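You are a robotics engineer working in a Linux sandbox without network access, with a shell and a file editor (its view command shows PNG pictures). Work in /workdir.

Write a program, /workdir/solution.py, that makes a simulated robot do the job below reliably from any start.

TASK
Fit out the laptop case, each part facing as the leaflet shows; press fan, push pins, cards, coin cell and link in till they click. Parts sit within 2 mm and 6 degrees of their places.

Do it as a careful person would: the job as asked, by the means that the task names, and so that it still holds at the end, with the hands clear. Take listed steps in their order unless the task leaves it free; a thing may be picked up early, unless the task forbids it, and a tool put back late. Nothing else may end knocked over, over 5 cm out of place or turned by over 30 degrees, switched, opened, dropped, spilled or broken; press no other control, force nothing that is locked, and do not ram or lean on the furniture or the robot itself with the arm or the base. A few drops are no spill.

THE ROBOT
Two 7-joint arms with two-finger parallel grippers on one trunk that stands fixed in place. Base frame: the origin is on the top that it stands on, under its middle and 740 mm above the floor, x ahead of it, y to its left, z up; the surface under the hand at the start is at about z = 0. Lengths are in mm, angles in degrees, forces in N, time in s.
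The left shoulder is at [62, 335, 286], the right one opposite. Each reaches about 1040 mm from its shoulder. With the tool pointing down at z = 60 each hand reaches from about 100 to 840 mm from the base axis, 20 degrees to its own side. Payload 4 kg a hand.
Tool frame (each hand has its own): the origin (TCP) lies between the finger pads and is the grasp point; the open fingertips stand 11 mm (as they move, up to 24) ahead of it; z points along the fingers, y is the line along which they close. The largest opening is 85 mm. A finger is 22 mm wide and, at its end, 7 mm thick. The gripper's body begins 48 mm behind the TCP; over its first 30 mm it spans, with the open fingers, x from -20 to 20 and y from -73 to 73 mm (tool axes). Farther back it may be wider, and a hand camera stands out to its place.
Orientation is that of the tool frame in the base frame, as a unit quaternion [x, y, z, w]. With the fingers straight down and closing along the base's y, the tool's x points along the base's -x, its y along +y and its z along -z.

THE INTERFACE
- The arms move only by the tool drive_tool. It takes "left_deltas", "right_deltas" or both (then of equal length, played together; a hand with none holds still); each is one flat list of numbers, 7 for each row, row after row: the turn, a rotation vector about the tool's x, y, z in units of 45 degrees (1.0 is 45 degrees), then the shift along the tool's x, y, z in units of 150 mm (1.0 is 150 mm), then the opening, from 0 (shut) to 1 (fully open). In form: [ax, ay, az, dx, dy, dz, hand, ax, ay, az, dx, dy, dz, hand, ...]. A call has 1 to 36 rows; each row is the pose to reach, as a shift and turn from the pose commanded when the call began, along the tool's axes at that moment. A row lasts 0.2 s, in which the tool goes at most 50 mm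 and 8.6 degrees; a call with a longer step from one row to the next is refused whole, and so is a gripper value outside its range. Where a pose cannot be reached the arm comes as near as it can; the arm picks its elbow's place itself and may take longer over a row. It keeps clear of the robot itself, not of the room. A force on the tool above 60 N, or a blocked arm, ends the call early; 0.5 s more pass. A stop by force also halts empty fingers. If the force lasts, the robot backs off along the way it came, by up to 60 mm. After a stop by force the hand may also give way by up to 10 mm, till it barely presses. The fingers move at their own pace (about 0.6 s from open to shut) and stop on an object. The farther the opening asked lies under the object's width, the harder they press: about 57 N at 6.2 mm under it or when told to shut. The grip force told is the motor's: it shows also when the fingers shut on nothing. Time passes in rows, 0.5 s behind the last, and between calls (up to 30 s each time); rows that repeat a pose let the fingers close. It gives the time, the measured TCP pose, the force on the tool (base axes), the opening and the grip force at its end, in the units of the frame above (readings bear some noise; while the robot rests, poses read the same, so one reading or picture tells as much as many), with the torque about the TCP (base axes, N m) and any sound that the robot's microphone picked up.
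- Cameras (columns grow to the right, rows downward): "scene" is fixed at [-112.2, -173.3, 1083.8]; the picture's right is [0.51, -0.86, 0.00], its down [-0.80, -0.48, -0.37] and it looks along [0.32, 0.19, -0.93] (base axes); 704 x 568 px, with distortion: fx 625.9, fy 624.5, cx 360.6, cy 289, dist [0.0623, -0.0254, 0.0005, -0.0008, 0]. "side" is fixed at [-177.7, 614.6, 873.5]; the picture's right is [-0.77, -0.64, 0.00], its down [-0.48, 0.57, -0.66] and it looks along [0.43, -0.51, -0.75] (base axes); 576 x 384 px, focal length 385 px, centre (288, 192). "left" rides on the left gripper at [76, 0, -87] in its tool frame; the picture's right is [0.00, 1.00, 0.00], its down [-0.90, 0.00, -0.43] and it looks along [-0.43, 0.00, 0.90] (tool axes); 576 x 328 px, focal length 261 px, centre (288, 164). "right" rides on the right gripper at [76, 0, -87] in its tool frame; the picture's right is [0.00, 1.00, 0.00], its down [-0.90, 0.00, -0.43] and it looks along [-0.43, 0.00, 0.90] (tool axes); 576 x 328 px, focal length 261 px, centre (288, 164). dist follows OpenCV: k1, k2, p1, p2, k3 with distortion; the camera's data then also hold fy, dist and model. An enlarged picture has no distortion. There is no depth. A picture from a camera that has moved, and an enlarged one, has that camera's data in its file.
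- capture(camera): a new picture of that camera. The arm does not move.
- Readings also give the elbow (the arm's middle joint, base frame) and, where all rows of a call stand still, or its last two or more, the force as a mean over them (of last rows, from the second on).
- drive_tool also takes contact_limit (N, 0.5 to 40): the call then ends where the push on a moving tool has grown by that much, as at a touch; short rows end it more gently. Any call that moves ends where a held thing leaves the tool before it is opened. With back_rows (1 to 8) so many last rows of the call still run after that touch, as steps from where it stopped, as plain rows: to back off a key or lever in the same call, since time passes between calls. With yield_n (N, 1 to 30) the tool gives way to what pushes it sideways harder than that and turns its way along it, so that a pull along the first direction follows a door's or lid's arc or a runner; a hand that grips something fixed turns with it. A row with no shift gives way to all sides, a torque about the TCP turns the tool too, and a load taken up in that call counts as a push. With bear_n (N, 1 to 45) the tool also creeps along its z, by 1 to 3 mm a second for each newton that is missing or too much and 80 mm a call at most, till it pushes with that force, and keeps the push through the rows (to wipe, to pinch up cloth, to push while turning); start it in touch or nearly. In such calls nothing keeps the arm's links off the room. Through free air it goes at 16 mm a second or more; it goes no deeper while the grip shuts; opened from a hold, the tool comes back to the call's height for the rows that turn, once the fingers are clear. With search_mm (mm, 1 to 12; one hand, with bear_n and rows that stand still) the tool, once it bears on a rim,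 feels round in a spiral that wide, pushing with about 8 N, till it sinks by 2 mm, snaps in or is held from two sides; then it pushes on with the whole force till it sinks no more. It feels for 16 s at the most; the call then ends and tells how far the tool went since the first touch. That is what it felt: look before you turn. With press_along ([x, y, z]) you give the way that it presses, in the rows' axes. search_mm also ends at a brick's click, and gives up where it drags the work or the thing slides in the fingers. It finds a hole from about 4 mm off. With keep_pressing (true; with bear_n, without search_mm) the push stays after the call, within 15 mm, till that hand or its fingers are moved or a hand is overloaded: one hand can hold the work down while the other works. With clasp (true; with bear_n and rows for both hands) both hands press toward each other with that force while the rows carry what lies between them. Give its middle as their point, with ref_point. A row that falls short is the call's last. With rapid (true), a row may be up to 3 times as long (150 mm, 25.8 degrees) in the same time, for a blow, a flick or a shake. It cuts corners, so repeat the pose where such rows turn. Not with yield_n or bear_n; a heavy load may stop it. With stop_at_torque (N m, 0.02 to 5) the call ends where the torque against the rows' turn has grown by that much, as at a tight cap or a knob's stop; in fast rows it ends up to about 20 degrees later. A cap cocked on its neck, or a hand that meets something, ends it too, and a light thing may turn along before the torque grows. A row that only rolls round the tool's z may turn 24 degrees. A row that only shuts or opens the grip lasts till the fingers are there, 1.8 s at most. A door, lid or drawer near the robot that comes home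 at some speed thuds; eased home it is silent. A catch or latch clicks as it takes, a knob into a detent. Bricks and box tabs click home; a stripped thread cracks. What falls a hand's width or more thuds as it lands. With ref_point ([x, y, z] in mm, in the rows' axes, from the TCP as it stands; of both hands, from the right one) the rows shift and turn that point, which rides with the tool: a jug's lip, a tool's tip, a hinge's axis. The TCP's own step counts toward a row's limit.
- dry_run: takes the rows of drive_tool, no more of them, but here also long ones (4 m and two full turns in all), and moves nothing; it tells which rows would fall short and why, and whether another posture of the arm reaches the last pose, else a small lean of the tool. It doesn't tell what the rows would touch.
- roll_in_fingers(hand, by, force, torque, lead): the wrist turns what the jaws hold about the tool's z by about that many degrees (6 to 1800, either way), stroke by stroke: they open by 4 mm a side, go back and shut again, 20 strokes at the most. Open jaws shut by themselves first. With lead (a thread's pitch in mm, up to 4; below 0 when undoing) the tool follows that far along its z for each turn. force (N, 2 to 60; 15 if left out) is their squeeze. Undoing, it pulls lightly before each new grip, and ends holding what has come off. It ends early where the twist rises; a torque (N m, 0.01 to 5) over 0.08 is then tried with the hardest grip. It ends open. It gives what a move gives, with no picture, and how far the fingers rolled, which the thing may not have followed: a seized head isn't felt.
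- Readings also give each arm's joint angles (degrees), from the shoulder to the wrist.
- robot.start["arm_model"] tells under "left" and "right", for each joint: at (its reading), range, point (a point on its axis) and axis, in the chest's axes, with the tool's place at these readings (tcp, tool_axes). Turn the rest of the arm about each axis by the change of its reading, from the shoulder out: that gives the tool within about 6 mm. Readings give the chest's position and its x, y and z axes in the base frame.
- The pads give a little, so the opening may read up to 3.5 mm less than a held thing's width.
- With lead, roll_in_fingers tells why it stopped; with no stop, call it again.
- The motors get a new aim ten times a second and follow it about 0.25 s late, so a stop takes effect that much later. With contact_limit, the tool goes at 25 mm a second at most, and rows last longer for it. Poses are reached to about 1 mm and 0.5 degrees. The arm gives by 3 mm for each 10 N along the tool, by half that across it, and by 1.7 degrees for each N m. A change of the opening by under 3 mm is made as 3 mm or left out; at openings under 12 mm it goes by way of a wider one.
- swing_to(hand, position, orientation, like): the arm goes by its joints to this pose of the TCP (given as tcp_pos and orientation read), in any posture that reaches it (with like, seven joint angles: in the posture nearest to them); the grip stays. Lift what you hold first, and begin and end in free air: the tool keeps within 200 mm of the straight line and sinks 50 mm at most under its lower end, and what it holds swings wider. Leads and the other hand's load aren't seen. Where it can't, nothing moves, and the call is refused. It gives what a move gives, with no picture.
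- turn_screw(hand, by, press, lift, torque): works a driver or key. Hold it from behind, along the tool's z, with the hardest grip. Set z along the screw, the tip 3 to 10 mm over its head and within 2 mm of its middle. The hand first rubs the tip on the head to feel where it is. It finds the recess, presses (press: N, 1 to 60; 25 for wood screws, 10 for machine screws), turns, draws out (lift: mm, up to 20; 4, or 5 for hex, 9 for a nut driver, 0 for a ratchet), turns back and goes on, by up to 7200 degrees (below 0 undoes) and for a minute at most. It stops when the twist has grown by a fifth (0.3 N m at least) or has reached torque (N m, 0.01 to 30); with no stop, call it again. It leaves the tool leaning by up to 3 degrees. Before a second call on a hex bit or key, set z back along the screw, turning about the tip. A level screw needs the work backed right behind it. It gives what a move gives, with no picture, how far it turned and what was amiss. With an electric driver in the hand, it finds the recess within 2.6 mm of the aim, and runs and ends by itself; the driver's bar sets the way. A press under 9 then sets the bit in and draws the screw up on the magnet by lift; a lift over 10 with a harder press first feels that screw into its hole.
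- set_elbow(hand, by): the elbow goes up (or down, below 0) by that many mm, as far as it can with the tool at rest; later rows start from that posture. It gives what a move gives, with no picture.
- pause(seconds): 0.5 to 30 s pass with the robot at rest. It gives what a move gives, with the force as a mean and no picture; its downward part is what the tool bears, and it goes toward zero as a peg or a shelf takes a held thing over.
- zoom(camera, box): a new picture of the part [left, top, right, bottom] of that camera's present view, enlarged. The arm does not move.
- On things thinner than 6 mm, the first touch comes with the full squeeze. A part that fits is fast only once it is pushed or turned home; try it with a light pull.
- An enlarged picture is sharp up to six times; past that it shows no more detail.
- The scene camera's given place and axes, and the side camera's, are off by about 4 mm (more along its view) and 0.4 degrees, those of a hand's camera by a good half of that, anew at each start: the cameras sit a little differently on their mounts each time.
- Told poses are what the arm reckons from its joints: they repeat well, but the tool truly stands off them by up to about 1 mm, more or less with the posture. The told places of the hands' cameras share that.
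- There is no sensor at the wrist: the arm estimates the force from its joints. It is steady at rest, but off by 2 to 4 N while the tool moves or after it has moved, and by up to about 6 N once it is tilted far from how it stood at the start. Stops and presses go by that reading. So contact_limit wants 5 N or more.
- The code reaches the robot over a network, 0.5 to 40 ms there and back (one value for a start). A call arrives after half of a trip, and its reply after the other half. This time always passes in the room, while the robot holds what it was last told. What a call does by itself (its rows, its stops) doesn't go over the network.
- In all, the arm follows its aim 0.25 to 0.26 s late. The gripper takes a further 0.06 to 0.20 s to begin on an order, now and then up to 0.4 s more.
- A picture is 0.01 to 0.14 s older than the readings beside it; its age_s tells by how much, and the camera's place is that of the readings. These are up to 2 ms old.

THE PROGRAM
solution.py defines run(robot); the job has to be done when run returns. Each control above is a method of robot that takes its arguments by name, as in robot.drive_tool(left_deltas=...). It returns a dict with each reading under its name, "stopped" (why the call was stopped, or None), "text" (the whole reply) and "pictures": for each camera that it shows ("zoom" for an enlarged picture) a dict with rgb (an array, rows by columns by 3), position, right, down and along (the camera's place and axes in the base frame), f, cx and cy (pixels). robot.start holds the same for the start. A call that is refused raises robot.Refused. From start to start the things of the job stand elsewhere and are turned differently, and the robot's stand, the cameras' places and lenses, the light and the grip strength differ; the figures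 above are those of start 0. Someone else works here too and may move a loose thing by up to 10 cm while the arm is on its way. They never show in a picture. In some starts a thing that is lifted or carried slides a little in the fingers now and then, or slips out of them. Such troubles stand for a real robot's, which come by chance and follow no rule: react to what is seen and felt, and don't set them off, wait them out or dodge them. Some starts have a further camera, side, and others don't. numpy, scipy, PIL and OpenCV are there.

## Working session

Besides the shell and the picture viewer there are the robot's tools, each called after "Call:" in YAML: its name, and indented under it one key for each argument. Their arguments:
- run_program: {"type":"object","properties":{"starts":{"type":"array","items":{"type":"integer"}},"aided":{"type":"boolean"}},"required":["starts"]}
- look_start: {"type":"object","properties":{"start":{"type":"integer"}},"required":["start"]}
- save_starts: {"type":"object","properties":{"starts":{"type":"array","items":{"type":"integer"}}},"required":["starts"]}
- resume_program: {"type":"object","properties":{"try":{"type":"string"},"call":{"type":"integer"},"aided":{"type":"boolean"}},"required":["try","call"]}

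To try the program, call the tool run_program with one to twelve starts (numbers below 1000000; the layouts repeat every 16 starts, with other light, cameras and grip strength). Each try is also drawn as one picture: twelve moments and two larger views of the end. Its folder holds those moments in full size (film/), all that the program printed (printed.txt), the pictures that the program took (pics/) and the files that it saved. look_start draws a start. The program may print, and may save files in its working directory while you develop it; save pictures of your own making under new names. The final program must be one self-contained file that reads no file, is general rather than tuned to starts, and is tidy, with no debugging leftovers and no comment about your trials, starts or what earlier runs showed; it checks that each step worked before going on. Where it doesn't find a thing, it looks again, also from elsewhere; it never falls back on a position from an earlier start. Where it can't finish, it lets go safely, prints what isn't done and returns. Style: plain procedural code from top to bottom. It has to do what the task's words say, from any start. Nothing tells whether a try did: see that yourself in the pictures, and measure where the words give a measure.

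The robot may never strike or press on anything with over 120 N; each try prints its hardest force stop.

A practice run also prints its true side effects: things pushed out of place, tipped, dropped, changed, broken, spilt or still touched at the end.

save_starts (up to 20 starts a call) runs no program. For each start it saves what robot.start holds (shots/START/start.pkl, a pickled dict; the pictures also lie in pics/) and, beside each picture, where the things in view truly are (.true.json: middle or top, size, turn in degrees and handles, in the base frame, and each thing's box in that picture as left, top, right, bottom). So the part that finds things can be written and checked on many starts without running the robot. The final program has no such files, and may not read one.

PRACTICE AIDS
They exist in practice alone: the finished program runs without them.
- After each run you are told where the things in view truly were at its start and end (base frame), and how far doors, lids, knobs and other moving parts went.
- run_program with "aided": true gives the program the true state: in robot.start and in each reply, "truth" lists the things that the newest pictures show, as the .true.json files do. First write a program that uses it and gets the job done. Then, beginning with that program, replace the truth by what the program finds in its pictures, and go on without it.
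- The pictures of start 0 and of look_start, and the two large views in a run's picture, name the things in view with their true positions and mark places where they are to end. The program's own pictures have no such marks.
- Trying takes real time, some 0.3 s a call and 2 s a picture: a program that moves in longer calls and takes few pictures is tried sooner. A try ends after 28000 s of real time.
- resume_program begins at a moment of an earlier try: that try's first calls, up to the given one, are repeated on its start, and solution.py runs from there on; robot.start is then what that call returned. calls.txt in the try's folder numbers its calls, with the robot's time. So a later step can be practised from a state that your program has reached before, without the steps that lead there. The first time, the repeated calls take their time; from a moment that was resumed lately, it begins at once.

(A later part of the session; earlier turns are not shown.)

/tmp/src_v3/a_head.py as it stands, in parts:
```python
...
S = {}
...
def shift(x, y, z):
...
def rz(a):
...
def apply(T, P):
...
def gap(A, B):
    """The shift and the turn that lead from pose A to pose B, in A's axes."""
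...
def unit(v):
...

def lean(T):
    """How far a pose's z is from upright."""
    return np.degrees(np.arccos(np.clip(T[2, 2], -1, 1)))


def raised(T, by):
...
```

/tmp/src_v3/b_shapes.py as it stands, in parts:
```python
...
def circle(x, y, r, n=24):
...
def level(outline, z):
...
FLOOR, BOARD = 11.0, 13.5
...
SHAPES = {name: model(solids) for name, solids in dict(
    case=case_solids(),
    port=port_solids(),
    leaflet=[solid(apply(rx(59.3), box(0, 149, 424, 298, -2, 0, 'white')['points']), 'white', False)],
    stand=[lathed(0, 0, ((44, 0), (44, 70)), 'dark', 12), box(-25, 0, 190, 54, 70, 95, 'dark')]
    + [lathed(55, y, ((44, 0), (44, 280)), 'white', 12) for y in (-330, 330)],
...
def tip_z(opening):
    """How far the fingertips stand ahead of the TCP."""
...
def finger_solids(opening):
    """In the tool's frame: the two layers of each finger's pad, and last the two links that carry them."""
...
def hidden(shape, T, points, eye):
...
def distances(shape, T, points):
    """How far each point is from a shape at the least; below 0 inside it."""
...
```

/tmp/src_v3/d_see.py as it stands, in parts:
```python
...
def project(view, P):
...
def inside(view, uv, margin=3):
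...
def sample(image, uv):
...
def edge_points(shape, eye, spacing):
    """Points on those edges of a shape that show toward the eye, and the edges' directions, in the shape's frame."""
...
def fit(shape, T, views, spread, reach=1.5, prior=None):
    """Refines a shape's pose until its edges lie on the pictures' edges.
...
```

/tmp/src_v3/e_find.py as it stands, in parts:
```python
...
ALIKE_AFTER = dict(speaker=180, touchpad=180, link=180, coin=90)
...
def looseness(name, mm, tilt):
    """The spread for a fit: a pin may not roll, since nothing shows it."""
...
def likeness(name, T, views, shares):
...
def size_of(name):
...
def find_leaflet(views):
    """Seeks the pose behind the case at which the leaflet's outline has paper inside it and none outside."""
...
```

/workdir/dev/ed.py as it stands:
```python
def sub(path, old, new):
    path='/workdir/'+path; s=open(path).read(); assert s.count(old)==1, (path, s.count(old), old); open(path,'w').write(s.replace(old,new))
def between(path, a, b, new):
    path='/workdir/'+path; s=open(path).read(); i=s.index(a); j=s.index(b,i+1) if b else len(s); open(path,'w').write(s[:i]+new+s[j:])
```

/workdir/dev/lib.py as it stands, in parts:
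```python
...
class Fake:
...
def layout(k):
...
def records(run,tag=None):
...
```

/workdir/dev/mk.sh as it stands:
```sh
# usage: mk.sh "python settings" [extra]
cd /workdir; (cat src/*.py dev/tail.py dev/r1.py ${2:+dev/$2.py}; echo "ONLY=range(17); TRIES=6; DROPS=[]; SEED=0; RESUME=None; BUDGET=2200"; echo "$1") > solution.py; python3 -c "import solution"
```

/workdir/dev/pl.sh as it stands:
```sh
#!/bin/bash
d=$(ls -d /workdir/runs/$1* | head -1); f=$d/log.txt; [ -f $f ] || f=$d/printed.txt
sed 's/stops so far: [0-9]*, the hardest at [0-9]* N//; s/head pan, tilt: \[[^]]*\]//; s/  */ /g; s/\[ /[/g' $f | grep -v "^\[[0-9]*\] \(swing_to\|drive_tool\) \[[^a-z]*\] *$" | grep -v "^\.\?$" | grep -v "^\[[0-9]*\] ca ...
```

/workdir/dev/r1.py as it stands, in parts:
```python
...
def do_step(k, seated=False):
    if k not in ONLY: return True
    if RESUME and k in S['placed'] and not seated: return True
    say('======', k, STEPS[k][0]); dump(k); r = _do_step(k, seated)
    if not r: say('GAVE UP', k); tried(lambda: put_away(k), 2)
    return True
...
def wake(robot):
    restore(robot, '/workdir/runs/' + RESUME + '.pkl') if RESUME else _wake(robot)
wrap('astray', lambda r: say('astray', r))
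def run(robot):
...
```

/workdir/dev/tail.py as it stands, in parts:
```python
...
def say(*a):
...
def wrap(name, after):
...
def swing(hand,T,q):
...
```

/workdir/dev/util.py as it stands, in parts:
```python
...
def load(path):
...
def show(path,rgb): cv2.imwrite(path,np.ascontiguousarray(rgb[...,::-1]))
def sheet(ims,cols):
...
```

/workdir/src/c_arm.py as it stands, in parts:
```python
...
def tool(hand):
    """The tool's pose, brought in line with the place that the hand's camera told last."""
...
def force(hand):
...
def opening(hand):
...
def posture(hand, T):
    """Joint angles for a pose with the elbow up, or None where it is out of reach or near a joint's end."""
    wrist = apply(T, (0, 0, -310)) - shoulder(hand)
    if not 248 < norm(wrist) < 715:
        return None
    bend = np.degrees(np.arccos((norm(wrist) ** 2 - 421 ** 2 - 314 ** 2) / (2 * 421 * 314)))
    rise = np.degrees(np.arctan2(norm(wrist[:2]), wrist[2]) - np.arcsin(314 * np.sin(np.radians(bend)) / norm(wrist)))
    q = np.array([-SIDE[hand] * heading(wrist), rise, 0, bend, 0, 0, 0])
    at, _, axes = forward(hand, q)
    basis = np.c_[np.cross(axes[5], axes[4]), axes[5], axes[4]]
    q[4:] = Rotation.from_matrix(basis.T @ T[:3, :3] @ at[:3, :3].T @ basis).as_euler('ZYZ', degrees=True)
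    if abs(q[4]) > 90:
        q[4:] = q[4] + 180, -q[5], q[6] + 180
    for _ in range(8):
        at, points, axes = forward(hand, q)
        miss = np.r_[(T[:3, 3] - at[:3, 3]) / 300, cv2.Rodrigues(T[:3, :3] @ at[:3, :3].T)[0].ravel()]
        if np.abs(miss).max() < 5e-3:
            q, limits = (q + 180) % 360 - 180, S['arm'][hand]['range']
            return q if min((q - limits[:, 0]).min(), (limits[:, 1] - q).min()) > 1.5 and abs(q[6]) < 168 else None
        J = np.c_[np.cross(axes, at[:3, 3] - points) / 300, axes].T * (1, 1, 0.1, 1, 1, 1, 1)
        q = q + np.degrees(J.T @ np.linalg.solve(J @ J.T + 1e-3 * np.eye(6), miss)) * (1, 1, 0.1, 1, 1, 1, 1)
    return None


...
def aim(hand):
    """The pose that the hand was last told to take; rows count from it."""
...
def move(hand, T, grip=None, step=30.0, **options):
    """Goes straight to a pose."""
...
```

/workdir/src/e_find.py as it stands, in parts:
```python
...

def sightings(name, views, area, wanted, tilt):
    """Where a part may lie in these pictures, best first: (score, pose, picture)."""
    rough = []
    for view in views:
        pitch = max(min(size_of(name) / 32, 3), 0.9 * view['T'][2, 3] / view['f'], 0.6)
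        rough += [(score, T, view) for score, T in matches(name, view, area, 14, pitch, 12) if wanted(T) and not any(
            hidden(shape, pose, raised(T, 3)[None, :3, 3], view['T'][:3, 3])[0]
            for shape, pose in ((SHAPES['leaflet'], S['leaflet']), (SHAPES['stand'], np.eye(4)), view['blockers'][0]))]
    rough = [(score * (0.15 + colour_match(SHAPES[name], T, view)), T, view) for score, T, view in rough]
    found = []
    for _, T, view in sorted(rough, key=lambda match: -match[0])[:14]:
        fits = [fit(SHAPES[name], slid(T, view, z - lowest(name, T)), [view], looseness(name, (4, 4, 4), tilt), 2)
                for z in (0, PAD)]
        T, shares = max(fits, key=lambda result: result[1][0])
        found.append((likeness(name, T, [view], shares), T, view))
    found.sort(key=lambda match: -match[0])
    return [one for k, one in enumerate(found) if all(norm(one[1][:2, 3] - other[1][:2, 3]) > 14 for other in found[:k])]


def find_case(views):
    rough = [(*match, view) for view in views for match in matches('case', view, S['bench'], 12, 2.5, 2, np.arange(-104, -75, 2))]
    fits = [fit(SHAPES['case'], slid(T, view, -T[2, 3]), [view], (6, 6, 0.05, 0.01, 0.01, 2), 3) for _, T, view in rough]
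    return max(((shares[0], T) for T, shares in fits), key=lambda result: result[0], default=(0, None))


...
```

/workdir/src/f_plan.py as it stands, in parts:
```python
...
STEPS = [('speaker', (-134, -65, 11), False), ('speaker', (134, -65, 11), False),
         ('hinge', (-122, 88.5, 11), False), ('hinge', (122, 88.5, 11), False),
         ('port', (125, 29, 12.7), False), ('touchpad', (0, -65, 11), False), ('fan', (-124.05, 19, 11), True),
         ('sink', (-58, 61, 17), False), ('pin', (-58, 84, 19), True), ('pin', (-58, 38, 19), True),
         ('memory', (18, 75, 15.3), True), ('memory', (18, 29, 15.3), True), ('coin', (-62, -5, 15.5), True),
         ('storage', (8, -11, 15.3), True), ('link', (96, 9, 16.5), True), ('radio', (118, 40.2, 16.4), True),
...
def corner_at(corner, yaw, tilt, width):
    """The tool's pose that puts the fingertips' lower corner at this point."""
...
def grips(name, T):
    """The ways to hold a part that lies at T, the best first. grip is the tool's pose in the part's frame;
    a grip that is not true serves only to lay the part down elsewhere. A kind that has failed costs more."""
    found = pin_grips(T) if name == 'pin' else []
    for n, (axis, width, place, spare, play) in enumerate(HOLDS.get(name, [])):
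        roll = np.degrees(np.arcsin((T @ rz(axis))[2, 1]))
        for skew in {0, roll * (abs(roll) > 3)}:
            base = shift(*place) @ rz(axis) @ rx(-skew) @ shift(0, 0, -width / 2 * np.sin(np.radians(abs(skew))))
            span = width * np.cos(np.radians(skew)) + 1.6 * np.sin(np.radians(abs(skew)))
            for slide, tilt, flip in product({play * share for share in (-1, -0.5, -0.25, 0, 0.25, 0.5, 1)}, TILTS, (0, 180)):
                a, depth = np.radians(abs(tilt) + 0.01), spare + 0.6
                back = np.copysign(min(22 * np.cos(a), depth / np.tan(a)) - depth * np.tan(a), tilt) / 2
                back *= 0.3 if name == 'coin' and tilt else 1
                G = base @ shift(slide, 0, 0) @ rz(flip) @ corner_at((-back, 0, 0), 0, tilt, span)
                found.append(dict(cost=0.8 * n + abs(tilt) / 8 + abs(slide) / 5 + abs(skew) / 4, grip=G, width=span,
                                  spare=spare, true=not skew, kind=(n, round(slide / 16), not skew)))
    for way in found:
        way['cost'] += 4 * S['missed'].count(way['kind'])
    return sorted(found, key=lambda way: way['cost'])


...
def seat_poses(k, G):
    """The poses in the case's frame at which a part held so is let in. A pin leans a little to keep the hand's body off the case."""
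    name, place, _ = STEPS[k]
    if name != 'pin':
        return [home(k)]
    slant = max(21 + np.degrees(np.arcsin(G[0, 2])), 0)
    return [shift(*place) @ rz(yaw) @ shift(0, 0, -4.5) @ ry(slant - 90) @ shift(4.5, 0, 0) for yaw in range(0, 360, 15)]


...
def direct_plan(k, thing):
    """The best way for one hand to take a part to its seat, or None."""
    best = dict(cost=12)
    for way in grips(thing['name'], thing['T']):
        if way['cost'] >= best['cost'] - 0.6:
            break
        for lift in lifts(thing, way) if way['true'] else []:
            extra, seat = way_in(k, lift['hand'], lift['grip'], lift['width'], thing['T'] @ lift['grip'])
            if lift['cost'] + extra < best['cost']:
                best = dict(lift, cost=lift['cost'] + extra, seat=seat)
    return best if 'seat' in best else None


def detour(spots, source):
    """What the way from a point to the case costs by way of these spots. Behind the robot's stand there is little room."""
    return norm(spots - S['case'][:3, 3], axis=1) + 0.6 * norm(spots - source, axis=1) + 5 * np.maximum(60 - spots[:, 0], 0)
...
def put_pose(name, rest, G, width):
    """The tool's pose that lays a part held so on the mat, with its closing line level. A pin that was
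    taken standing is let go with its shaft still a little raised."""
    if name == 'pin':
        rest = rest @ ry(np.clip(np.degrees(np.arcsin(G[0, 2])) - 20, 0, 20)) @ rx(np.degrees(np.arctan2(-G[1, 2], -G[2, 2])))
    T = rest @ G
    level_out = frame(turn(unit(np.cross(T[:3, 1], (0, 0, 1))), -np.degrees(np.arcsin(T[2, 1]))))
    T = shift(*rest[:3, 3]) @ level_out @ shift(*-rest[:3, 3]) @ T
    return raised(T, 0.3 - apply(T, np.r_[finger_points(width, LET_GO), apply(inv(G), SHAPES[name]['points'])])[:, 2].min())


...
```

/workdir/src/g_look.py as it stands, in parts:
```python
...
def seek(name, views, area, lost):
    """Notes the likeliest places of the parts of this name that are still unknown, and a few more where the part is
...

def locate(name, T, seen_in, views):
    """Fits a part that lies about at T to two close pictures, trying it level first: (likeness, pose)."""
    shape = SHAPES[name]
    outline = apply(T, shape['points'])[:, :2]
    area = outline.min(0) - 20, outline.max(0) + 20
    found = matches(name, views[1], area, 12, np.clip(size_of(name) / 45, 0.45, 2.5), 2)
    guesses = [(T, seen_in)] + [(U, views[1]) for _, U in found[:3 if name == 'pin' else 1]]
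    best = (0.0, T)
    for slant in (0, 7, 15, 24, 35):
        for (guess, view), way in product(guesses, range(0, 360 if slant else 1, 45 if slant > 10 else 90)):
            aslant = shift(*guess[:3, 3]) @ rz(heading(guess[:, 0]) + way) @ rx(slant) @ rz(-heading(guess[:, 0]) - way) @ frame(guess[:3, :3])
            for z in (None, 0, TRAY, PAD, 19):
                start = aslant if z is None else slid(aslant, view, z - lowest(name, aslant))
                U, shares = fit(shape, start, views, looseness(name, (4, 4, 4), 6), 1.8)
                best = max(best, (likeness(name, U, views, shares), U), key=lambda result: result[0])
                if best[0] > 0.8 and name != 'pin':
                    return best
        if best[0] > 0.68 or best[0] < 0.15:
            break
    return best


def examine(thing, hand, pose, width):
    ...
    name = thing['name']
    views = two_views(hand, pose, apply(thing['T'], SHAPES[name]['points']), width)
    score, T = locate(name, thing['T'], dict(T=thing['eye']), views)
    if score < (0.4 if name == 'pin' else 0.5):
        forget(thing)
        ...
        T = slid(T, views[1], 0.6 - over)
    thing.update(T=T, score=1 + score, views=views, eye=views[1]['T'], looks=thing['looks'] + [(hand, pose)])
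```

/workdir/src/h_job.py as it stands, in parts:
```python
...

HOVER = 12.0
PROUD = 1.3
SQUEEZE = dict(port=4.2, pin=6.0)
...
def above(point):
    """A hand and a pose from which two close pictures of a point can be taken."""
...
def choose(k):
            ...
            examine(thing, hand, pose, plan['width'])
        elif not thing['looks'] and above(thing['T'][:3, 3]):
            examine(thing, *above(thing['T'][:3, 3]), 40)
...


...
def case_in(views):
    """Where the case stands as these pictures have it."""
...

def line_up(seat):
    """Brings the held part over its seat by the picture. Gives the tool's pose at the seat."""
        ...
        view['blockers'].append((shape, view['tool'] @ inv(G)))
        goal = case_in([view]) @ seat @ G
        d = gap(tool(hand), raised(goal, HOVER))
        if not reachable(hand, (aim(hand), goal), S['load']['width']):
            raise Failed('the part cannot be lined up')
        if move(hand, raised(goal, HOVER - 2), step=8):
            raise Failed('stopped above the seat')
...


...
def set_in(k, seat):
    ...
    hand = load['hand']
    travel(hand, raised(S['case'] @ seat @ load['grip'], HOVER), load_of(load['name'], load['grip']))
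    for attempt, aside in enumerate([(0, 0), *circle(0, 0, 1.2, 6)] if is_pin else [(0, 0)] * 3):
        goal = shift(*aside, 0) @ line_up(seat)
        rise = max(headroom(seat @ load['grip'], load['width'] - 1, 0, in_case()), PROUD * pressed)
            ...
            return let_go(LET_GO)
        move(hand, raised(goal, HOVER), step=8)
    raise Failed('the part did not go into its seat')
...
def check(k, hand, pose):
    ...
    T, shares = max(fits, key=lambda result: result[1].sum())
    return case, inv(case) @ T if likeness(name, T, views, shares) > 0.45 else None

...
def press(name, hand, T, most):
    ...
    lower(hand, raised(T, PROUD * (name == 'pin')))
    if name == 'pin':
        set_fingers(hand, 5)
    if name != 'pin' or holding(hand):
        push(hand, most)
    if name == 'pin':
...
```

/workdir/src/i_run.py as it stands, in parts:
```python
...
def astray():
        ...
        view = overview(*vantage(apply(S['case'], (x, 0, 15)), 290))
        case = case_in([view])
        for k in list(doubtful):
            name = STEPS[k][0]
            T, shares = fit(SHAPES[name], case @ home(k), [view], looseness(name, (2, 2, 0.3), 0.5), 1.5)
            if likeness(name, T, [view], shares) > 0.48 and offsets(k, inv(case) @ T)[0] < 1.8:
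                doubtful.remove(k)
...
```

View /tmp/a.png

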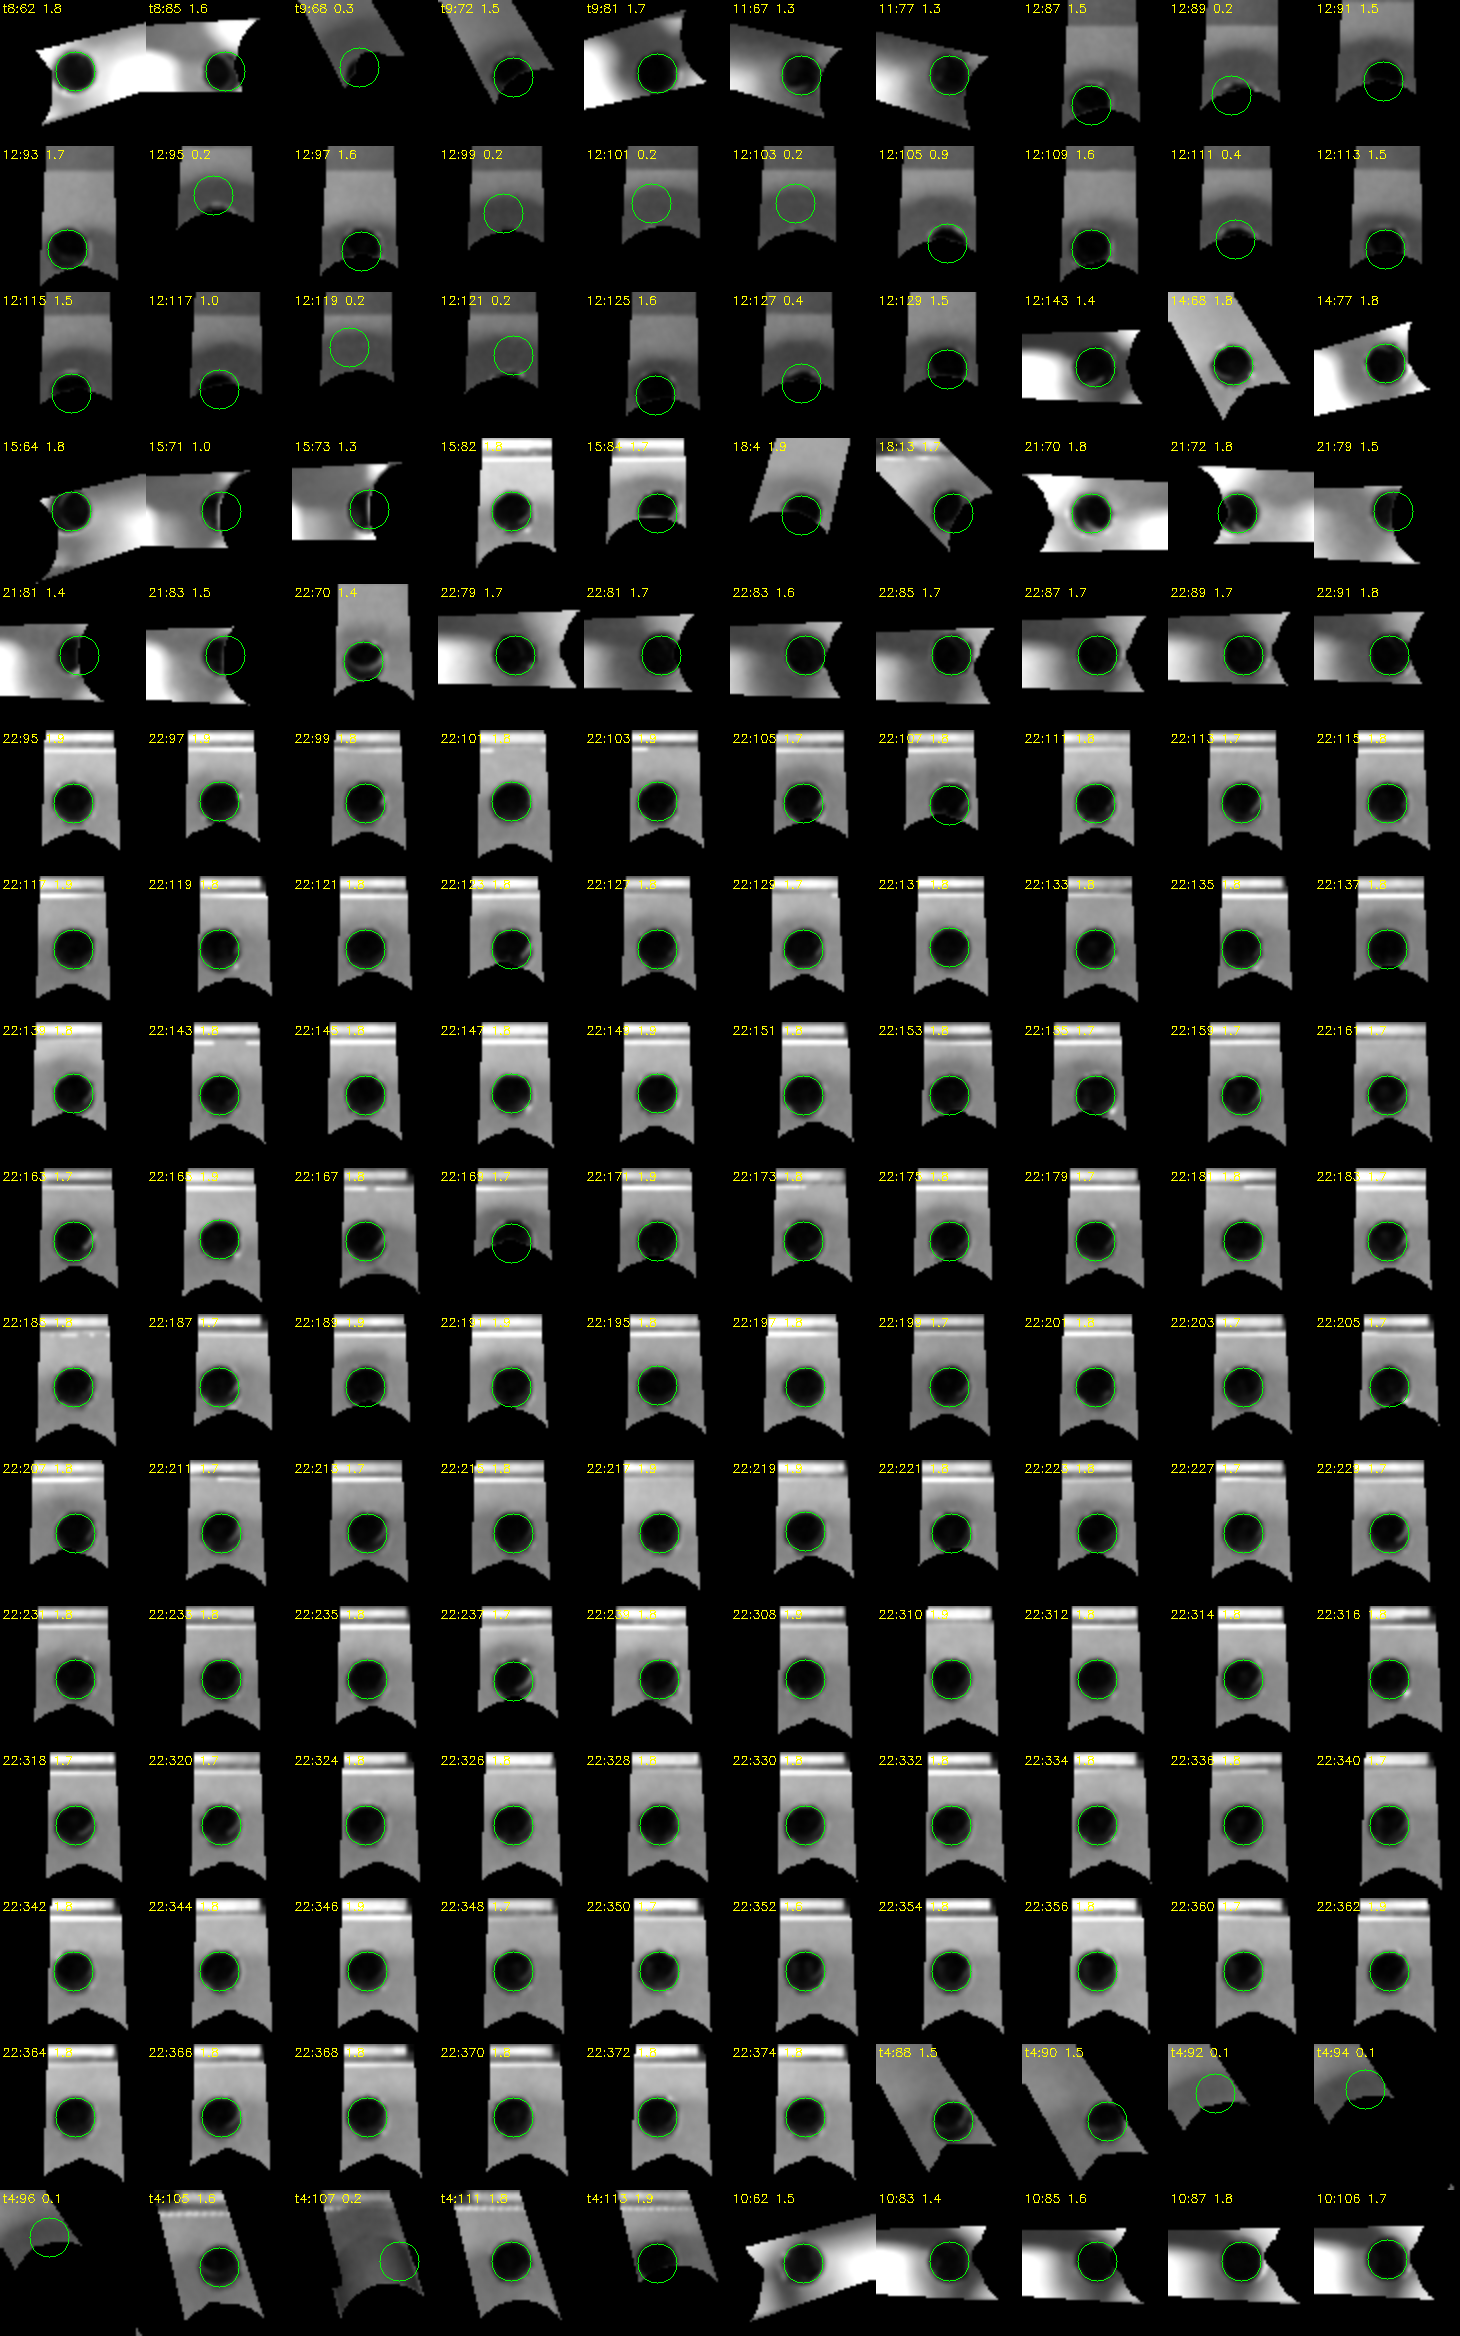

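```bash
cd /workdir; grep -n "arcsin" src/*.py | cut -c1-170; python3 - <<'E'
exec(open('/workdir/dev/ed.py').read())
sub('src/a_head.py','''def lean(T):''','''def climb(z):
    """How steeply a unit vector with this z rises."""
    return np.degrees(np.arcsin(np.clip(z, -1, 1)))


def lean(T):''')
sub('src/a_head.py',"return np.degrees(np.arccos(np.clip(T[2, 2], -1, 1)))","return 90 - climb(T[2, 2])")
sub('src/c_arm.py',"rise = np.degrees(np.arctan2(norm(wrist[:2]), wrist[2]) - np.arcsin(314 * np.sin(np.radians(bend)) / norm(wrist)))",
 "rise = 90 - climb(unit(wrist)[2]) - climb(314 * np.sin(np.radians(bend)) / norm(wrist))")
sub('src/f_plan.py',"np.degrees(np.arcsin((T @ rz(axis))[2, 1]))","climb((T @ rz(axis))[2, 1])")
sub('src/f_plan.py',"max(21 + np.degrees(np.arcsin(G[0, 2])), 0)","max(21 + climb(G[0, 2]), 0)")
sub('src/f_plan.py',"np.clip(np.degrees(np.arcsin(G[0, 2])) - 20, 0, 20)","np.clip(climb(G[0, 2]) - 20, 0, 20)")
sub('src/f_plan.py',"-np.degrees(np.arcsin(T[2, 1]))","-climb(T[2, 1])")

# sightings
sub('src/e_find.py','''def sightings(name''','''def overlap(name, T, other, U):
    """How much of the smaller of two parts the other one covers, seen from above."""
    outlines = [cv2.convexHull(np.float32(apply(pose, SHAPES[part]['points'])[:, :2])) for part, pose in ((name, T), (other, U))]
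    return cv2.intersectConvexConvex(*outlines)[0] / min(map(cv2.contourArea, outlines))


def sightings(name''')
sub('src/e_find.py','''        found.append((likeness(name, T, [view], shares), T, view))
''','''        whole = inside(view, project(view, apply(T, edge_points(SHAPES[name], apply(inv(T), view['T'][:3, 3]), 1)[0]))).mean()
        found.append((likeness(name, T, [view], shares) * min(whole + 0.15, 1), T, view))
''')
sub('src/e_find.py',"all(norm(one[1][:2, 3] - other[1][:2, 3]) > 14 for other in found[:k])","all(overlap(name, one[1], name, other[1]) < 0.1 for other in found[:k])")
sub('src/e_find.py','''def find_case(views):''','''def to_hole(point, view):
    """The way from a point on the heat sink to the dark round hole near it; none if the fingers or the held pin hide it."""
    ways = level(np.mgrid[-10:10.1:0.25, -10:10.1:0.25].reshape(2, -1).T, 0)
    radius = norm(ways, axis=1).reshape(81, 81)
    covered = [hidden(shape, T, point + ways, view['T'][:3, 3]) for shape, T in (view['blockers'][0], view['blockers'][-1])]
    shown = cv2.erode(np.float32(~np.any(covered, axis=0)).reshape(81, 81), np.ones((3, 3)))
    bright, means = np.log(sample(view['rgb'], project(view, point + ways).reshape(81, 81, 2)).mean(2) + 8), []
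    for patch in (radius < 2.3, (radius > 2.8) & (radius < 3.8)):
        seen, total = (cv2.filter2D(image, -1, np.float32(patch / patch.sum())) for image in (shown, bright * shown))
        means.append(np.where(seen > 0.4, total / (seen + 1e-6), np.nan))
    contrast = np.nan_to_num(means[1] - means[0]) * (radius < 6)
    return ways[contrast.argmax()] * (contrast.max() > 0.9)


def find_case(views):''')

# locate / examine
sub('src/g_look.py','''def locate(name''','''def right_way_round(name, score, T, views):
    """Where a fit is not beyond doubt, tries the part turned about its middle as well: (likeness, pose)."""
    points, found = SHAPES[name]['points'], [(score, T)]
    middle = (points.min(0) + points.max(0)) / 2
    turns = () if score > 0.8 or name in (*ALIKE_AFTER, 'pin') else (90, 180, 270) if name == 'fan' else (180,)
    for angle, aside in product(turns, [(0, 0), *circle(0, 0, 3, 4)]):
        start = T @ shift(*middle + (*aside, 0)) @ rz(angle) @ shift(*-middle)
        U, shares = fit(SHAPES[name], start, views, looseness(name, (4, 4, 4), 6), 1.8)
        found.append((likeness(name, U, views, shares), U))
    return max(found, key=lambda result: result[0])


def locate(name''')
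sub('src/g_look.py','''            break
    return best


def examine''','''            break
    return right_way_round(name, *best, views)


def possible(name, T):
    """Whether a loose part can lie so: it is not sunk into the case or a fitted part, and is not itself a fitted part."""
    T = inv(S['case']) @ T
    points = apply(T, np.r_[SHAPES[name]['points'], [body['points'].mean(0) for body in SHAPES[name]['solids']]])
    if ((np.abs(points[:, :2]) < (156, 103)).all(1) & (points[:, 2] < FLOOR - 3.5)).any():
        return False
    return not any(distances(SHAPES[STEPS[k][0]], U, points).min() < -3
                   or (STEPS[k][0] == name and overlap(name, T, name, U) > 0.3 and T[2, 3] < U[2, 3] + 2.5) for k, U in S['placed'].items())


def examine''')
sub('src/g_look.py',"    if score < (0.4 if name == 'pin' else 0.5):","    if score < (0.4 if name == 'pin' else 0.5) or not possible(name, T):")
sub('src/g_look.py','''looks=thing['looks'] + [(hand, pose)])''','''looks=thing['looks'] + [(hand, pose)])
    S['things'] = [other for other in S['things'] if other is thing or overlap(name, T, other['name'], other['T']) < 0.1
                   or other['score'] > (thing['score'] if other['name'] == name else 0.75)]''')
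sub('src/h_job.py',"elif not thing['looks'] and above(","elif len(thing['looks']) < 2 and above(")
sub('src/h_job.py','''    return case, inv(case) @ T if likeness(name, T, views, shares) > 0.45 else None''',
'''    score, T = right_way_round(name, likeness(name, T, views, shares), T, views)
    return case, inv(case) @ T if score > 0.45 else None''')

# hover
sub('src/h_job.py','''HOVER = 12.0
''','')
sub('src/h_job.py','''def line_up(seat):''','''def hovering(T):
    """The pose over a seat from which the held part is lined up; a pin stays higher, so that its hole shows."""
    return raised(T, 16 if S['load']['name'] == 'pin' else 11)


def line_up(seat):''')
sub('src/h_job.py','''        d = gap(tool(hand), raised(goal, HOVER))
''','''        if name == 'pin':
            goal = shift(*to_hole(apply(goal @ inv(G), (-4.5, 0, 0)) + (0, 0, 4.5), view)) @ goal
        d = gap(tool(hand), hovering(goal))
''')
sub('src/h_job.py',"move(hand, raised(goal, HOVER - 2), step=8)","move(hand, hovering(goal), step=8)")
sub('src/h_job.py',"raised(S['case'] @ seat @ load['grip'], HOVER)","hovering(S['case'] @ seat @ load['grip'])")
sub('src/h_job.py',"move(hand, raised(goal, HOVER), step=8)","move(hand, hovering(goal), step=8)")
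E
grep -n HOVER src/*.py dev/tail.py dev/r1.py dev/v10.py
```

```text
src/c_arm.py:61:    rise = np.degrees(np.arctan2(norm(wrist[:2]), wrist[2]) - np.arcsin(314 * np.sin(np.radians(bend)) / norm(wrist)))
src/f_plan.py:48:        roll = np.degrees(np.arcsin((T @ rz(axis))[2, 1]))
src/f_plan.py:96:    slant = max(21 + np.degrees(np.arcsin(G[0, 2])), 0)
src/f_plan.py:229:        rest = rest @ ry(np.clip(np.degrees(np.arcsin(G[0, 2])) - 20, 0, 20)) @ rx(np.degrees(np.arctan2(-G[1, 2], -G[2, 2])))
src/f_plan.py:231:    level_out = frame(turn(unit(np.cross(T[:3, 1], (0, 0, 1))), -np.degrees(np.arcsin(T[2, 1]))))
```

```bash
cd /workdir; python3 - <<'E'
exec(open('/workdir/dev/ed.py').read())
sub('src/h_job.py','def line_up(seat):','def line_up(k, seat):')
sub('src/h_job.py','@ line_up(seat)','@ line_up(k, seat)')
sub('src/h_job.py','''        goal = case_in([view]) @ seat @ G
        if name == 'pin':
            goal = shift(*to_hole(apply(goal @ inv(G), (-4.5, 0, 0)) + (0, 0, 4.5), view)) @ goal
''','''        case = case_in([view])
        if name == 'pin':
            case = shift(*to_hole(apply(case, STEPS[k][1]), view)) @ case
        goal = case @ seat @ G
''')
s=open('/workdir/dev/r1.py').read()
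s=s.replace("wrap('astray'","""_sf=set_fingers
def set_fingers(hand,width):
    o=opening(hand); _sf(hand,width); S['lastgrip']=(round(width,1),opening(hand),S['now'][hand+'_gripper_force'],force(hand).round(1).tolist()) if width<o else S.get('lastgrip')
_pick=pick
def pick(thing,plan):
    try: _pick(thing,plan)
    except Failed as e: say('pick failed grip',plan['width'],S.get('lastgrip')); raise
wrap('to_hole', lambda r,*a: say('hole', r[:2]))
wrap('possible', lambda r,*a: r or say('failed impossible'))
wrap('astray'""")
open('/workdir/dev/r1.py','w').write(s)
E
cat > dev/v16.py <<'E'
exec(open('/workdir/dev/lib.py').read())
for run in sys.argv[1:]:
    wake(Fake(0))
    r=records(run,['survey'])[0]; S.update(white=r['white'],case=r['case'],leaflet=r['leaflet'],bench=r['bench'])
    V=r['views']; S['leaflet']=find_leaflet(V)[1]
    for name in sorted({step[0] for step in STEPS}, key=lambda name: -size_of(name)): seek(name,V,S['bench'],False)
    L=layout(int(run.split('start')[1])); out=[]; used=set()
    for t in S['things']:
        d=[(norm(T[:2,3]-t['T'][:2,3]),i) for i,(n,T) in enumerate(L) if n==t['name']]
        ok=d and min(d)[0]<14
        if ok: used.add(min(d)[1])
        if not ok or t['score']<.7: out.append(f"{'' if ok else 'FALSE '}{t['name']} {t['score']:.2f}")
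    print(run,out,'MISSED',[(n,T[:2,3].round()) for i,(n,T) in enumerate(L) if i not in used],flush=True)
E
time python3 dev/v16.py 027_start8 027_start9 027_start11 027_start12 027_start14 027_start15 021_start17 021_start18 021_start19 021_start21 021_start22 021_start23 019_start4 019_start10 019_start0 2>&1 | cut -c1-260
```

```text
027_start8 ['FALSE link 0.77', 'FALSE coin 0.64', 'FALSE coin 0.60', 'FALSE coin 0.48', 'FALSE pin 0.84', 'FALSE pin 0.60', 'FALSE pin 0.59'] MISSED []
027_start9 ['battery 0.68', 'memory 0.61', 'FALSE coin 0.63', 'FALSE coin 0.43', 'FALSE pin 0.58'] MISSED []
027_start11 ['battery 0.62', 'FALSE link 0.80', 'hinge 0.62', 'FALSE coin 0.57', 'pin 0.65', 'pin 0.63', 'FALSE pin 0.47', 'FALSE pin 0.46', 'FALSE pin 0.40'] MISSED []
027_start12 ['battery 0.63', 'FALSE link 0.81', 'FALSE coin 0.63'] MISSED []
027_start14 ['FALSE coin 0.63', 'FALSE coin 0.59', 'FALSE coin 0.58', 'FALSE pin 0.81', 'FALSE pin 0.63'] MISSED []
027_start15 ['FALSE link 0.75', 'FALSE coin 0.63', 'FALSE coin 0.44', 'FALSE pin 0.61', 'FALSE pin 0.50', 'FALSE pin 0.47'] MISSED []
Traceback (most recent call last):
  File "/workdir/dev/v16.py", line 4, in <module>
    r=records(run,['survey'])[0]; S.update(white=r['white'],case=r['case'],leaflet=r['leaflet'],bench=r['bench'])
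      ~~~~~~~~~~~~~~~~~~~~~~~^^^
IndexError: list index out of range
real	6m2.550s
user	6m6.167s
sys	0m2.542s
```

```bash
cd /workdir; grep -E "STATE (2|8|11) " runs/027_start11/log.txt runs/027_start12/log.txt runs/027_start9/log.txt; bash dev/mk.sh "ONLY=[2]; TRIES=6; BUDGET=700; RESUME='027_start11/state_2'"
```

```text
runs/027_start11/log.txt:[280] STATE 2 call 137
runs/027_start11/log.txt:[655] STATE 8 call 364
runs/027_start11/log.txt:[948] STATE 11 call 516
runs/027_start11/log.txt:[1638] STATE 2 call 897
runs/027_start12/log.txt:[261] STATE 2 call 137
runs/027_start12/log.txt:[1268] STATE 8 call 606
runs/027_start12/log.txt:[1812] STATE 11 call 972
runs/027_start9/log.txt:[278] STATE 2 call 132
runs/027_start9/log.txt:[561] STATE 8 call 322
runs/027_start9/log.txt:[897] STATE 11 call 507
```

```bash
cd /workdir; grep -E "STATE 3 " runs/027_start11/log.txt; sed -i "s/say('======', k, STEPS\[k\]\[0\]); dump(k);/say('======', k, STEPS[k][0]); dump(f'{k}b' if seated else k);/" dev/r1.py; bash dev/mk.sh "ONLY=[3]; TRIES=6; BUDGET=700; RESUME='027_start11/state_3'
astray=lambda: []"
```

```text
[385] STATE 3 call 188
```

Call:
resume_program:
  try: "027_start11"
  call: 188
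  aided: true

```text
start 11: the program ran to its end; ended at 701 s after 118 calls; force stops 0; side effects: none; picture: runs/028_start11/film.png
truly, at the start (base frame, mm): blue touchpad board middle [464.0, -242.0, 15.0], turned -90.0 degrees; long battery pack middle [397.0, 442.0, 16.0], turned -81.0 degrees; laptop speaker middle [189.0, 501.0, 18.0], turned -81.0 degrees; lid hinge middle [240.0, 358.0, 18.0], turned -81.0 degrees; laptop speaker middle [198.0, 446.0, 18.0], turned -81.0 degrees; lid hinge middle [187.0, 349.0, 18.0], turned -81.0 degrees; copper heat sink middle [303.0, 472.0, 16.0], turned -81.0 degrees; green port board middle [442.0, -376.0, 17.0], turned -90.0 degrees; cooling fan middle [323.0, 353.0, 18.0], turned -81.0 degrees; push pin middle [43.0, -212.0, 6.0], turned -59.0 degrees; push pin middle [296.0, -302.0, 12.0], turned 6.0 degrees; green memory module middle [395.0, -235.0, 15.0], turned -90.0 degrees; green memory module middle [331.0, -235.0, 15.0], turned 90.0 degrees; red storage card middle [269.0, -241.0, 15.0], turned -90.0 degrees; coin cell middle [346.0, -391.0, 15.0], turned -90.0 degrees; radio card middle [346.0, -329.0, 15.0], turned -90.0 degrees
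truly, at the end (base frame, mm): blue touchpad board middle [464.0, -242.0, 15.0], turned -90.0 degrees; long battery pack middle [397.0, 442.0, 16.0], turned -81.0 degrees; laptop speaker middle [168.0, -84.0, 16.0], turned -90.0 degrees; lid hinge middle [251.0, 361.0, 14.0], turned -80.0 degrees; laptop speaker middle [169.0, 184.0, 16.0], turned -90.0 degrees; lid hinge middle [187.0, 349.0, 18.0], turned -81.0 degrees; copper heat sink middle [303.0, 472.0, 16.0], turned -81.0 degrees; green port board middle [442.0, -376.0, 17.0], turned -90.0 degrees; cooling fan middle [323.0, 353.0, 18.0], turned -81.0 degrees; push pin middle [43.0, -212.0, 6.0], turned -59.0 degrees; push pin middle [296.0, -302.0, 12.0], turned 6.0 degrees; green memory module middle [395.0, -235.0, 15.0], turned -90.0 degrees; green memory module middle [331.0, -235.0, 15.0], turned 90.0 degrees; red storage card middle [269.0, -241.0, 15.0], turned -90.0 degrees; coin cell middle [346.0, -391.0, 15.0], turned -90.0 degrees; radio card middle [346.0, -329.0, 15.0], turned -90.0 degrees
^^^^^^^^^^^^^^^^^^^^^^^^^^^^^^^^^^^^^^^^^^^^^^^^^^^^^^^^^^^^^^^^
        orientation=Rotation.from_matrix(pose[:3, :3]).as_quat().tolist())
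        ^^^^^^^^^^^^^^^^^^^^^^^^^^^^^^^^^^^^^^^^^^^^^^^^^^^^^^^^^^^^^^^^^^
  File "solution.py", line 1896, in g
    after(r, *a, **k); return r
    ~~~~~^^^^^^^^^^^^
  File "solution.py", line 1978, in _count
    if r['clock'] > BUDGET: raise RuntimeError('out of time')
                            ^^^^^^^^^^^^^^^^^^^^^^^^^^^^^^^^^
RuntimeError: out of time
```

```bash
cd /workdir; bash dev/pl.sh 028 200 | grep -v refused | head -50
```

```text
[385] ====== 3 hinge
[402] locate 2 hinge 0.69 [246.1 360.2 15.2] yaw -80 lean 53.5 moved 1 TRUE(251,360,14 yaw -80 tilt 55 z[3, 24])
[402] PLAN left tilt 18 cost 5.18 (0, 0, True) rise 0.0 spread 8.0 
[411] lower short 0.1 lat [0.13 -0.22] F [0.8, -1.4, 1.5] False
[413] drive_tool [267.12 363.2 32.94] [0.0, -1.2, 0.9] stopped in row 2 (left hand): the held thing left the tool; the commanded pose is now the measured one
[415] pick failed grip 39.7 (np.float64(37.2), 38.4, 0.0, [0.1, -1.2, 1.0])
[415] failed: the grip did not take
[422] locate 4 hinge 0.67 [246.3 360.6 15. ] yaw -79 lean 54.0 moved 0 TRUE(251,361,14 yaw -79 tilt 55 z[3, 24])
[422] PLAN left tilt 19 cost 9.15 (0, 0, True) rise 0.0 spread 8.0 
[453] lower short -0.49 lat [-0.28 -0.27] F [1.2, -0.9, 2.3] False
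[456] pick failed grip 39.7 (np.float64(37.2), 38.4, 2.5, [1.5, -3.0, 3.9])
[456] failed: the grip did not take
[477] locate 6 hinge 0.62 [244.3 360.4 14.4] yaw -80 lean 51.2 moved 2 TRUE(251,361,14 yaw -80 tilt 56 z[4, 25])
[501] locate 8 hinge 0.64 [244.4 360.8 14.2] yaw -81 lean 56.8 moved 0 TRUE(251,361,14 yaw -80 tilt 56 z[4, 25])
[529] locate 10 hinge 0.71 [182. 349.2 14. ] yaw -81 lean 2.6 moved 3 TRUE(187,349,18 yaw -81 tilt 0 z[13, 22])
[529] two_views FAILED there is no second view
[529] failed: there is no second view
[537] locate 12 hinge 0.71 [182.6 349.3 14.2] yaw -81 lean 3.3 moved 1 TRUE(187,349,18 yaw -81 tilt 0 z[13, 22])
[615] seek hinge 0.77(172,-88,14) 0.74(169,187,13) 0.66(256,359,-1) 0.46(183,346,2) 0.48(401,529,13)
[642] locate 14 hinge 0.83 [171.7 -86.3 9.1] yaw -2 lean 17.5 moved 2 TRUE(187,349,18 yaw -81 tilt 0 z[13, 22])
[642] failed impossible
[652] changes 15 0.008
[652] seek hinge 0.74(169,187,13) 0.66(256,359,-1)
[654] changes 16 0.041
[654] seek hinge 0.74(169,187,13) 0.66(256,359,-1)
[666] changes 17 0.019
[666] seek hinge 0.74(169,187,13) 0.66(256,359,-1)
[679] changes 18 0.015
[679] seek hinge 0.74(169,187,13) 0.66(256,359,-1)
[690] changes 19 0.023
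[690] seek hinge 0.74(169,187,13) 0.66(256,359,-1)
[701] Traceback (most recent call last):
 File "solution.py", line 2039, in run
 try: _run(robot)
 ~~~~^^^^^^^
 File "solution.py", line 1872, in run
 undone = fit_out()
 File "solution.py", line 1862, in fit_out
 if not do_step(k):
 ~~~~~~~^^^
 File "solution.py", line 2015, in do_step
 say('======', k, STEPS[k][0]); dump(f'{k}b' if seated else k); r = _do_step(k, seated)
 ~~~~~~~~^^^^^^^^^^^
 File "solution.py", line 1835, in do_step
 if not (tried(picture_case, 3) and tried(attempt, 10)):
 ~~~~~^^^^^^^^^^^^^
 File "solution.py", line 2020, in tried
 try: action(); return True
 ~~~~~~^^
 File "solution.py", line 1828, in attempt
```

```bash
cd /workdir; cat > dev/r3.py <<'E'
def run(robot):
    wake(robot); hand='left'
    t=min([t for t in (robot.start['truth']['things'] if isinstance(robot.start['truth'],dict) else robot.start['truth']) if t['name']=='lid hinge'],key=lambda t:-t['centre'][0])
    T=shift(t['centre'][0],t['centre'][1],13)@rz(t['yaw'])@shift(0,-4,0)
    def pose(z,y=5): return T@shift(0,y,z)@rz(90)@corner_at((-11,0,0),0,0,39.7)
    P=pose(40); P=P if posture(hand,P) is not None else P@rz(180); flip=gap(P,pose(40))[3:]
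    f=rz(180) if norm(flip)>90 else np.eye(4)
    swing(hand,raised(P,30),posture(hand,raised(P,30))); set_fingers(hand,50)
    for z in (7,5,3.5,2.5,1,-1):
        move(hand,pose(z)@f,step=8); set_fingers(hand,32); print(z,(inv(T)@tool(hand))[2,3]-tip_z(opening(hand)),opening(hand),S['now'][hand+'_gripper_force']); set_fingers(hand,48)
    move(hand,raised(aim(hand),40),step=8)
E
bash dev/mk.sh "" r3
```

```text
(no output)
```

Call:
run_program:
  starts: [15]
  aided: true

```text
start 15: the program ran to its end; ended at 40 s after 22 calls; force stops 0; side effects: none; picture: runs/029_start15/film.png
truly, at the start (base frame, mm): blue touchpad board middle [370.0, -529.0, 15.0], turned -96.0 degrees; long battery pack middle [475.0, 159.0, 16.0], turned -93.0 degrees; laptop speaker middle [285.0, 262.0, 18.0], turned -93.0 degrees; lid hinge middle [303.0, 111.0, 18.0], turned -93.0 degrees; laptop speaker middle [282.0, 206.0, 18.0], turned -93.0 degrees; lid hinge middle [249.0, 114.0, 18.0], turned -93.0 degrees; copper heat sink middle [390.0, 208.0, 16.0], turned -93.0 degrees; green port board middle [332.0, -659.0, 17.0], turned -96.0 degrees; cooling fan middle [383.0, 88.0, 18.0], turned -93.0 degrees; push pin middle [340.0, -404.0, 6.0], turned 81.0 degrees; push pin middle [520.0, -555.0, 6.0], turned 103.0 degrees; green memory module middle [302.0, -513.0, 15.0], turned -96.0 degrees; green memory module middle [239.0, -506.0, 15.0], turned 84.0 degrees; red storage card middle [177.0, -505.0, 15.0], turned -96.0 degrees; coin cell middle [235.0, -663.0, 15.0], turned -96.0 degrees; radio card middle [242.0, -601.0, 15.0], turned -96.0 degrees
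truly, at the end (base frame, mm): blue touchpad board middle [370.0, -529.0, 15.0], turned -96.0 degrees; long battery pack middle [475.0, 159.0, 16.0], turned -93.0 degrees; laptop speaker middle [285.0, 262.0, 18.0], turned -93.0 degrees; lid hinge middle [303.0, 111.0, 18.0], turned -94.0 degrees; laptop speaker middle [282.0, 206.0, 18.0], turned -93.0 degrees; lid hinge middle [249.0, 114.0, 18.0], turned -93.0 degrees; copper heat sink middle [390.0, 208.0, 16.0], turned -93.0 degrees; green port board middle [332.0, -659.0, 17.0], turned -96.0 degrees; cooling fan middle [383.0, 88.0, 18.0], turned -93.0 degrees; push pin middle [340.0, -404.0, 6.0], turned 81.0 degrees; push pin middle [520.0, -555.0, 6.0], turned 103.0 degrees; green memory module middle [302.0, -513.0, 15.0], turned -96.0 degrees; green memory module middle [239.0, -506.0, 15.0], turned 84.0 degrees; red storage card middle [177.0, -505.0, 15.0], turned -96.0 degrees; coin cell middle [235.0, -663.0, 15.0], turned -96.0 degrees; radio card middle [242.0, -601.0, 15.0], turned -96.0 degrees
7 6.953272741801253 39.5 41.3
5 4.816877781503674 40.0 41.6
3.5 3.7168777815036727 40.0 42.1
2.5 2.6168777815036712 40.0 42.1
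1 1.516877781503677 40.0 42.2
-1 -0.9831222184963231 40.0 42.3
```

```bash
cd /workdir; cat > /tmp/t.py <<'E'
exec(open('/workdir/dev/lib.py').read())
wake(Fake(0))
r=records('028_start11',['locate'])[0]; T=r['r'][1]; print(T)
ims=[]
for w in grips('hinge',T):
    P=T@w['grip']
    if abs(180-lean(P)-18.5)<2 and w['kind'][0]==0:
        pts=apply(w['grip'],finger_solids(39.7)[0]['points']); print(w['cost'],P[:3,3],180-lean(P))
        im=np.full((400,400,3),255,np.uint8); f=lambda p:np.int32(np.c_[p[:,1]*10+150,300-p[:,2]*10])
        for s in SHAPES['hinge']['solids']: cv2.polylines(im,[cv2.convexHull(f(s['points']))],True,(0,0,0))
        cv2.polylines(im,[cv2.convexHull(f(pts))],True,(255,0,0)); ims.append(im)
show('/tmp/a.png',sheet(ims,4))
E
python3 /tmp/t.py; grep "tcp\|drive_tool" runs/028_start11/log.txt | head -3
```

```text
[[  0.17   0.58   0.79 246.07]
 [ -0.99   0.11   0.13 360.18]
 [ -0.    -0.8    0.59  15.15]
 [  0.     0.     0.     1.  ]]
4.5 [266.2  363.6   31.01] 17.539510242085754
4.5 [266.2  363.6   31.01] 17.539510242085754
[413] drive_tool  [267.12 363.2   32.94] [0.0, -1.2, 0.9] stopped in row 2 (left hand): the held thing left the tool; the commanded pose is now the measured one
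```

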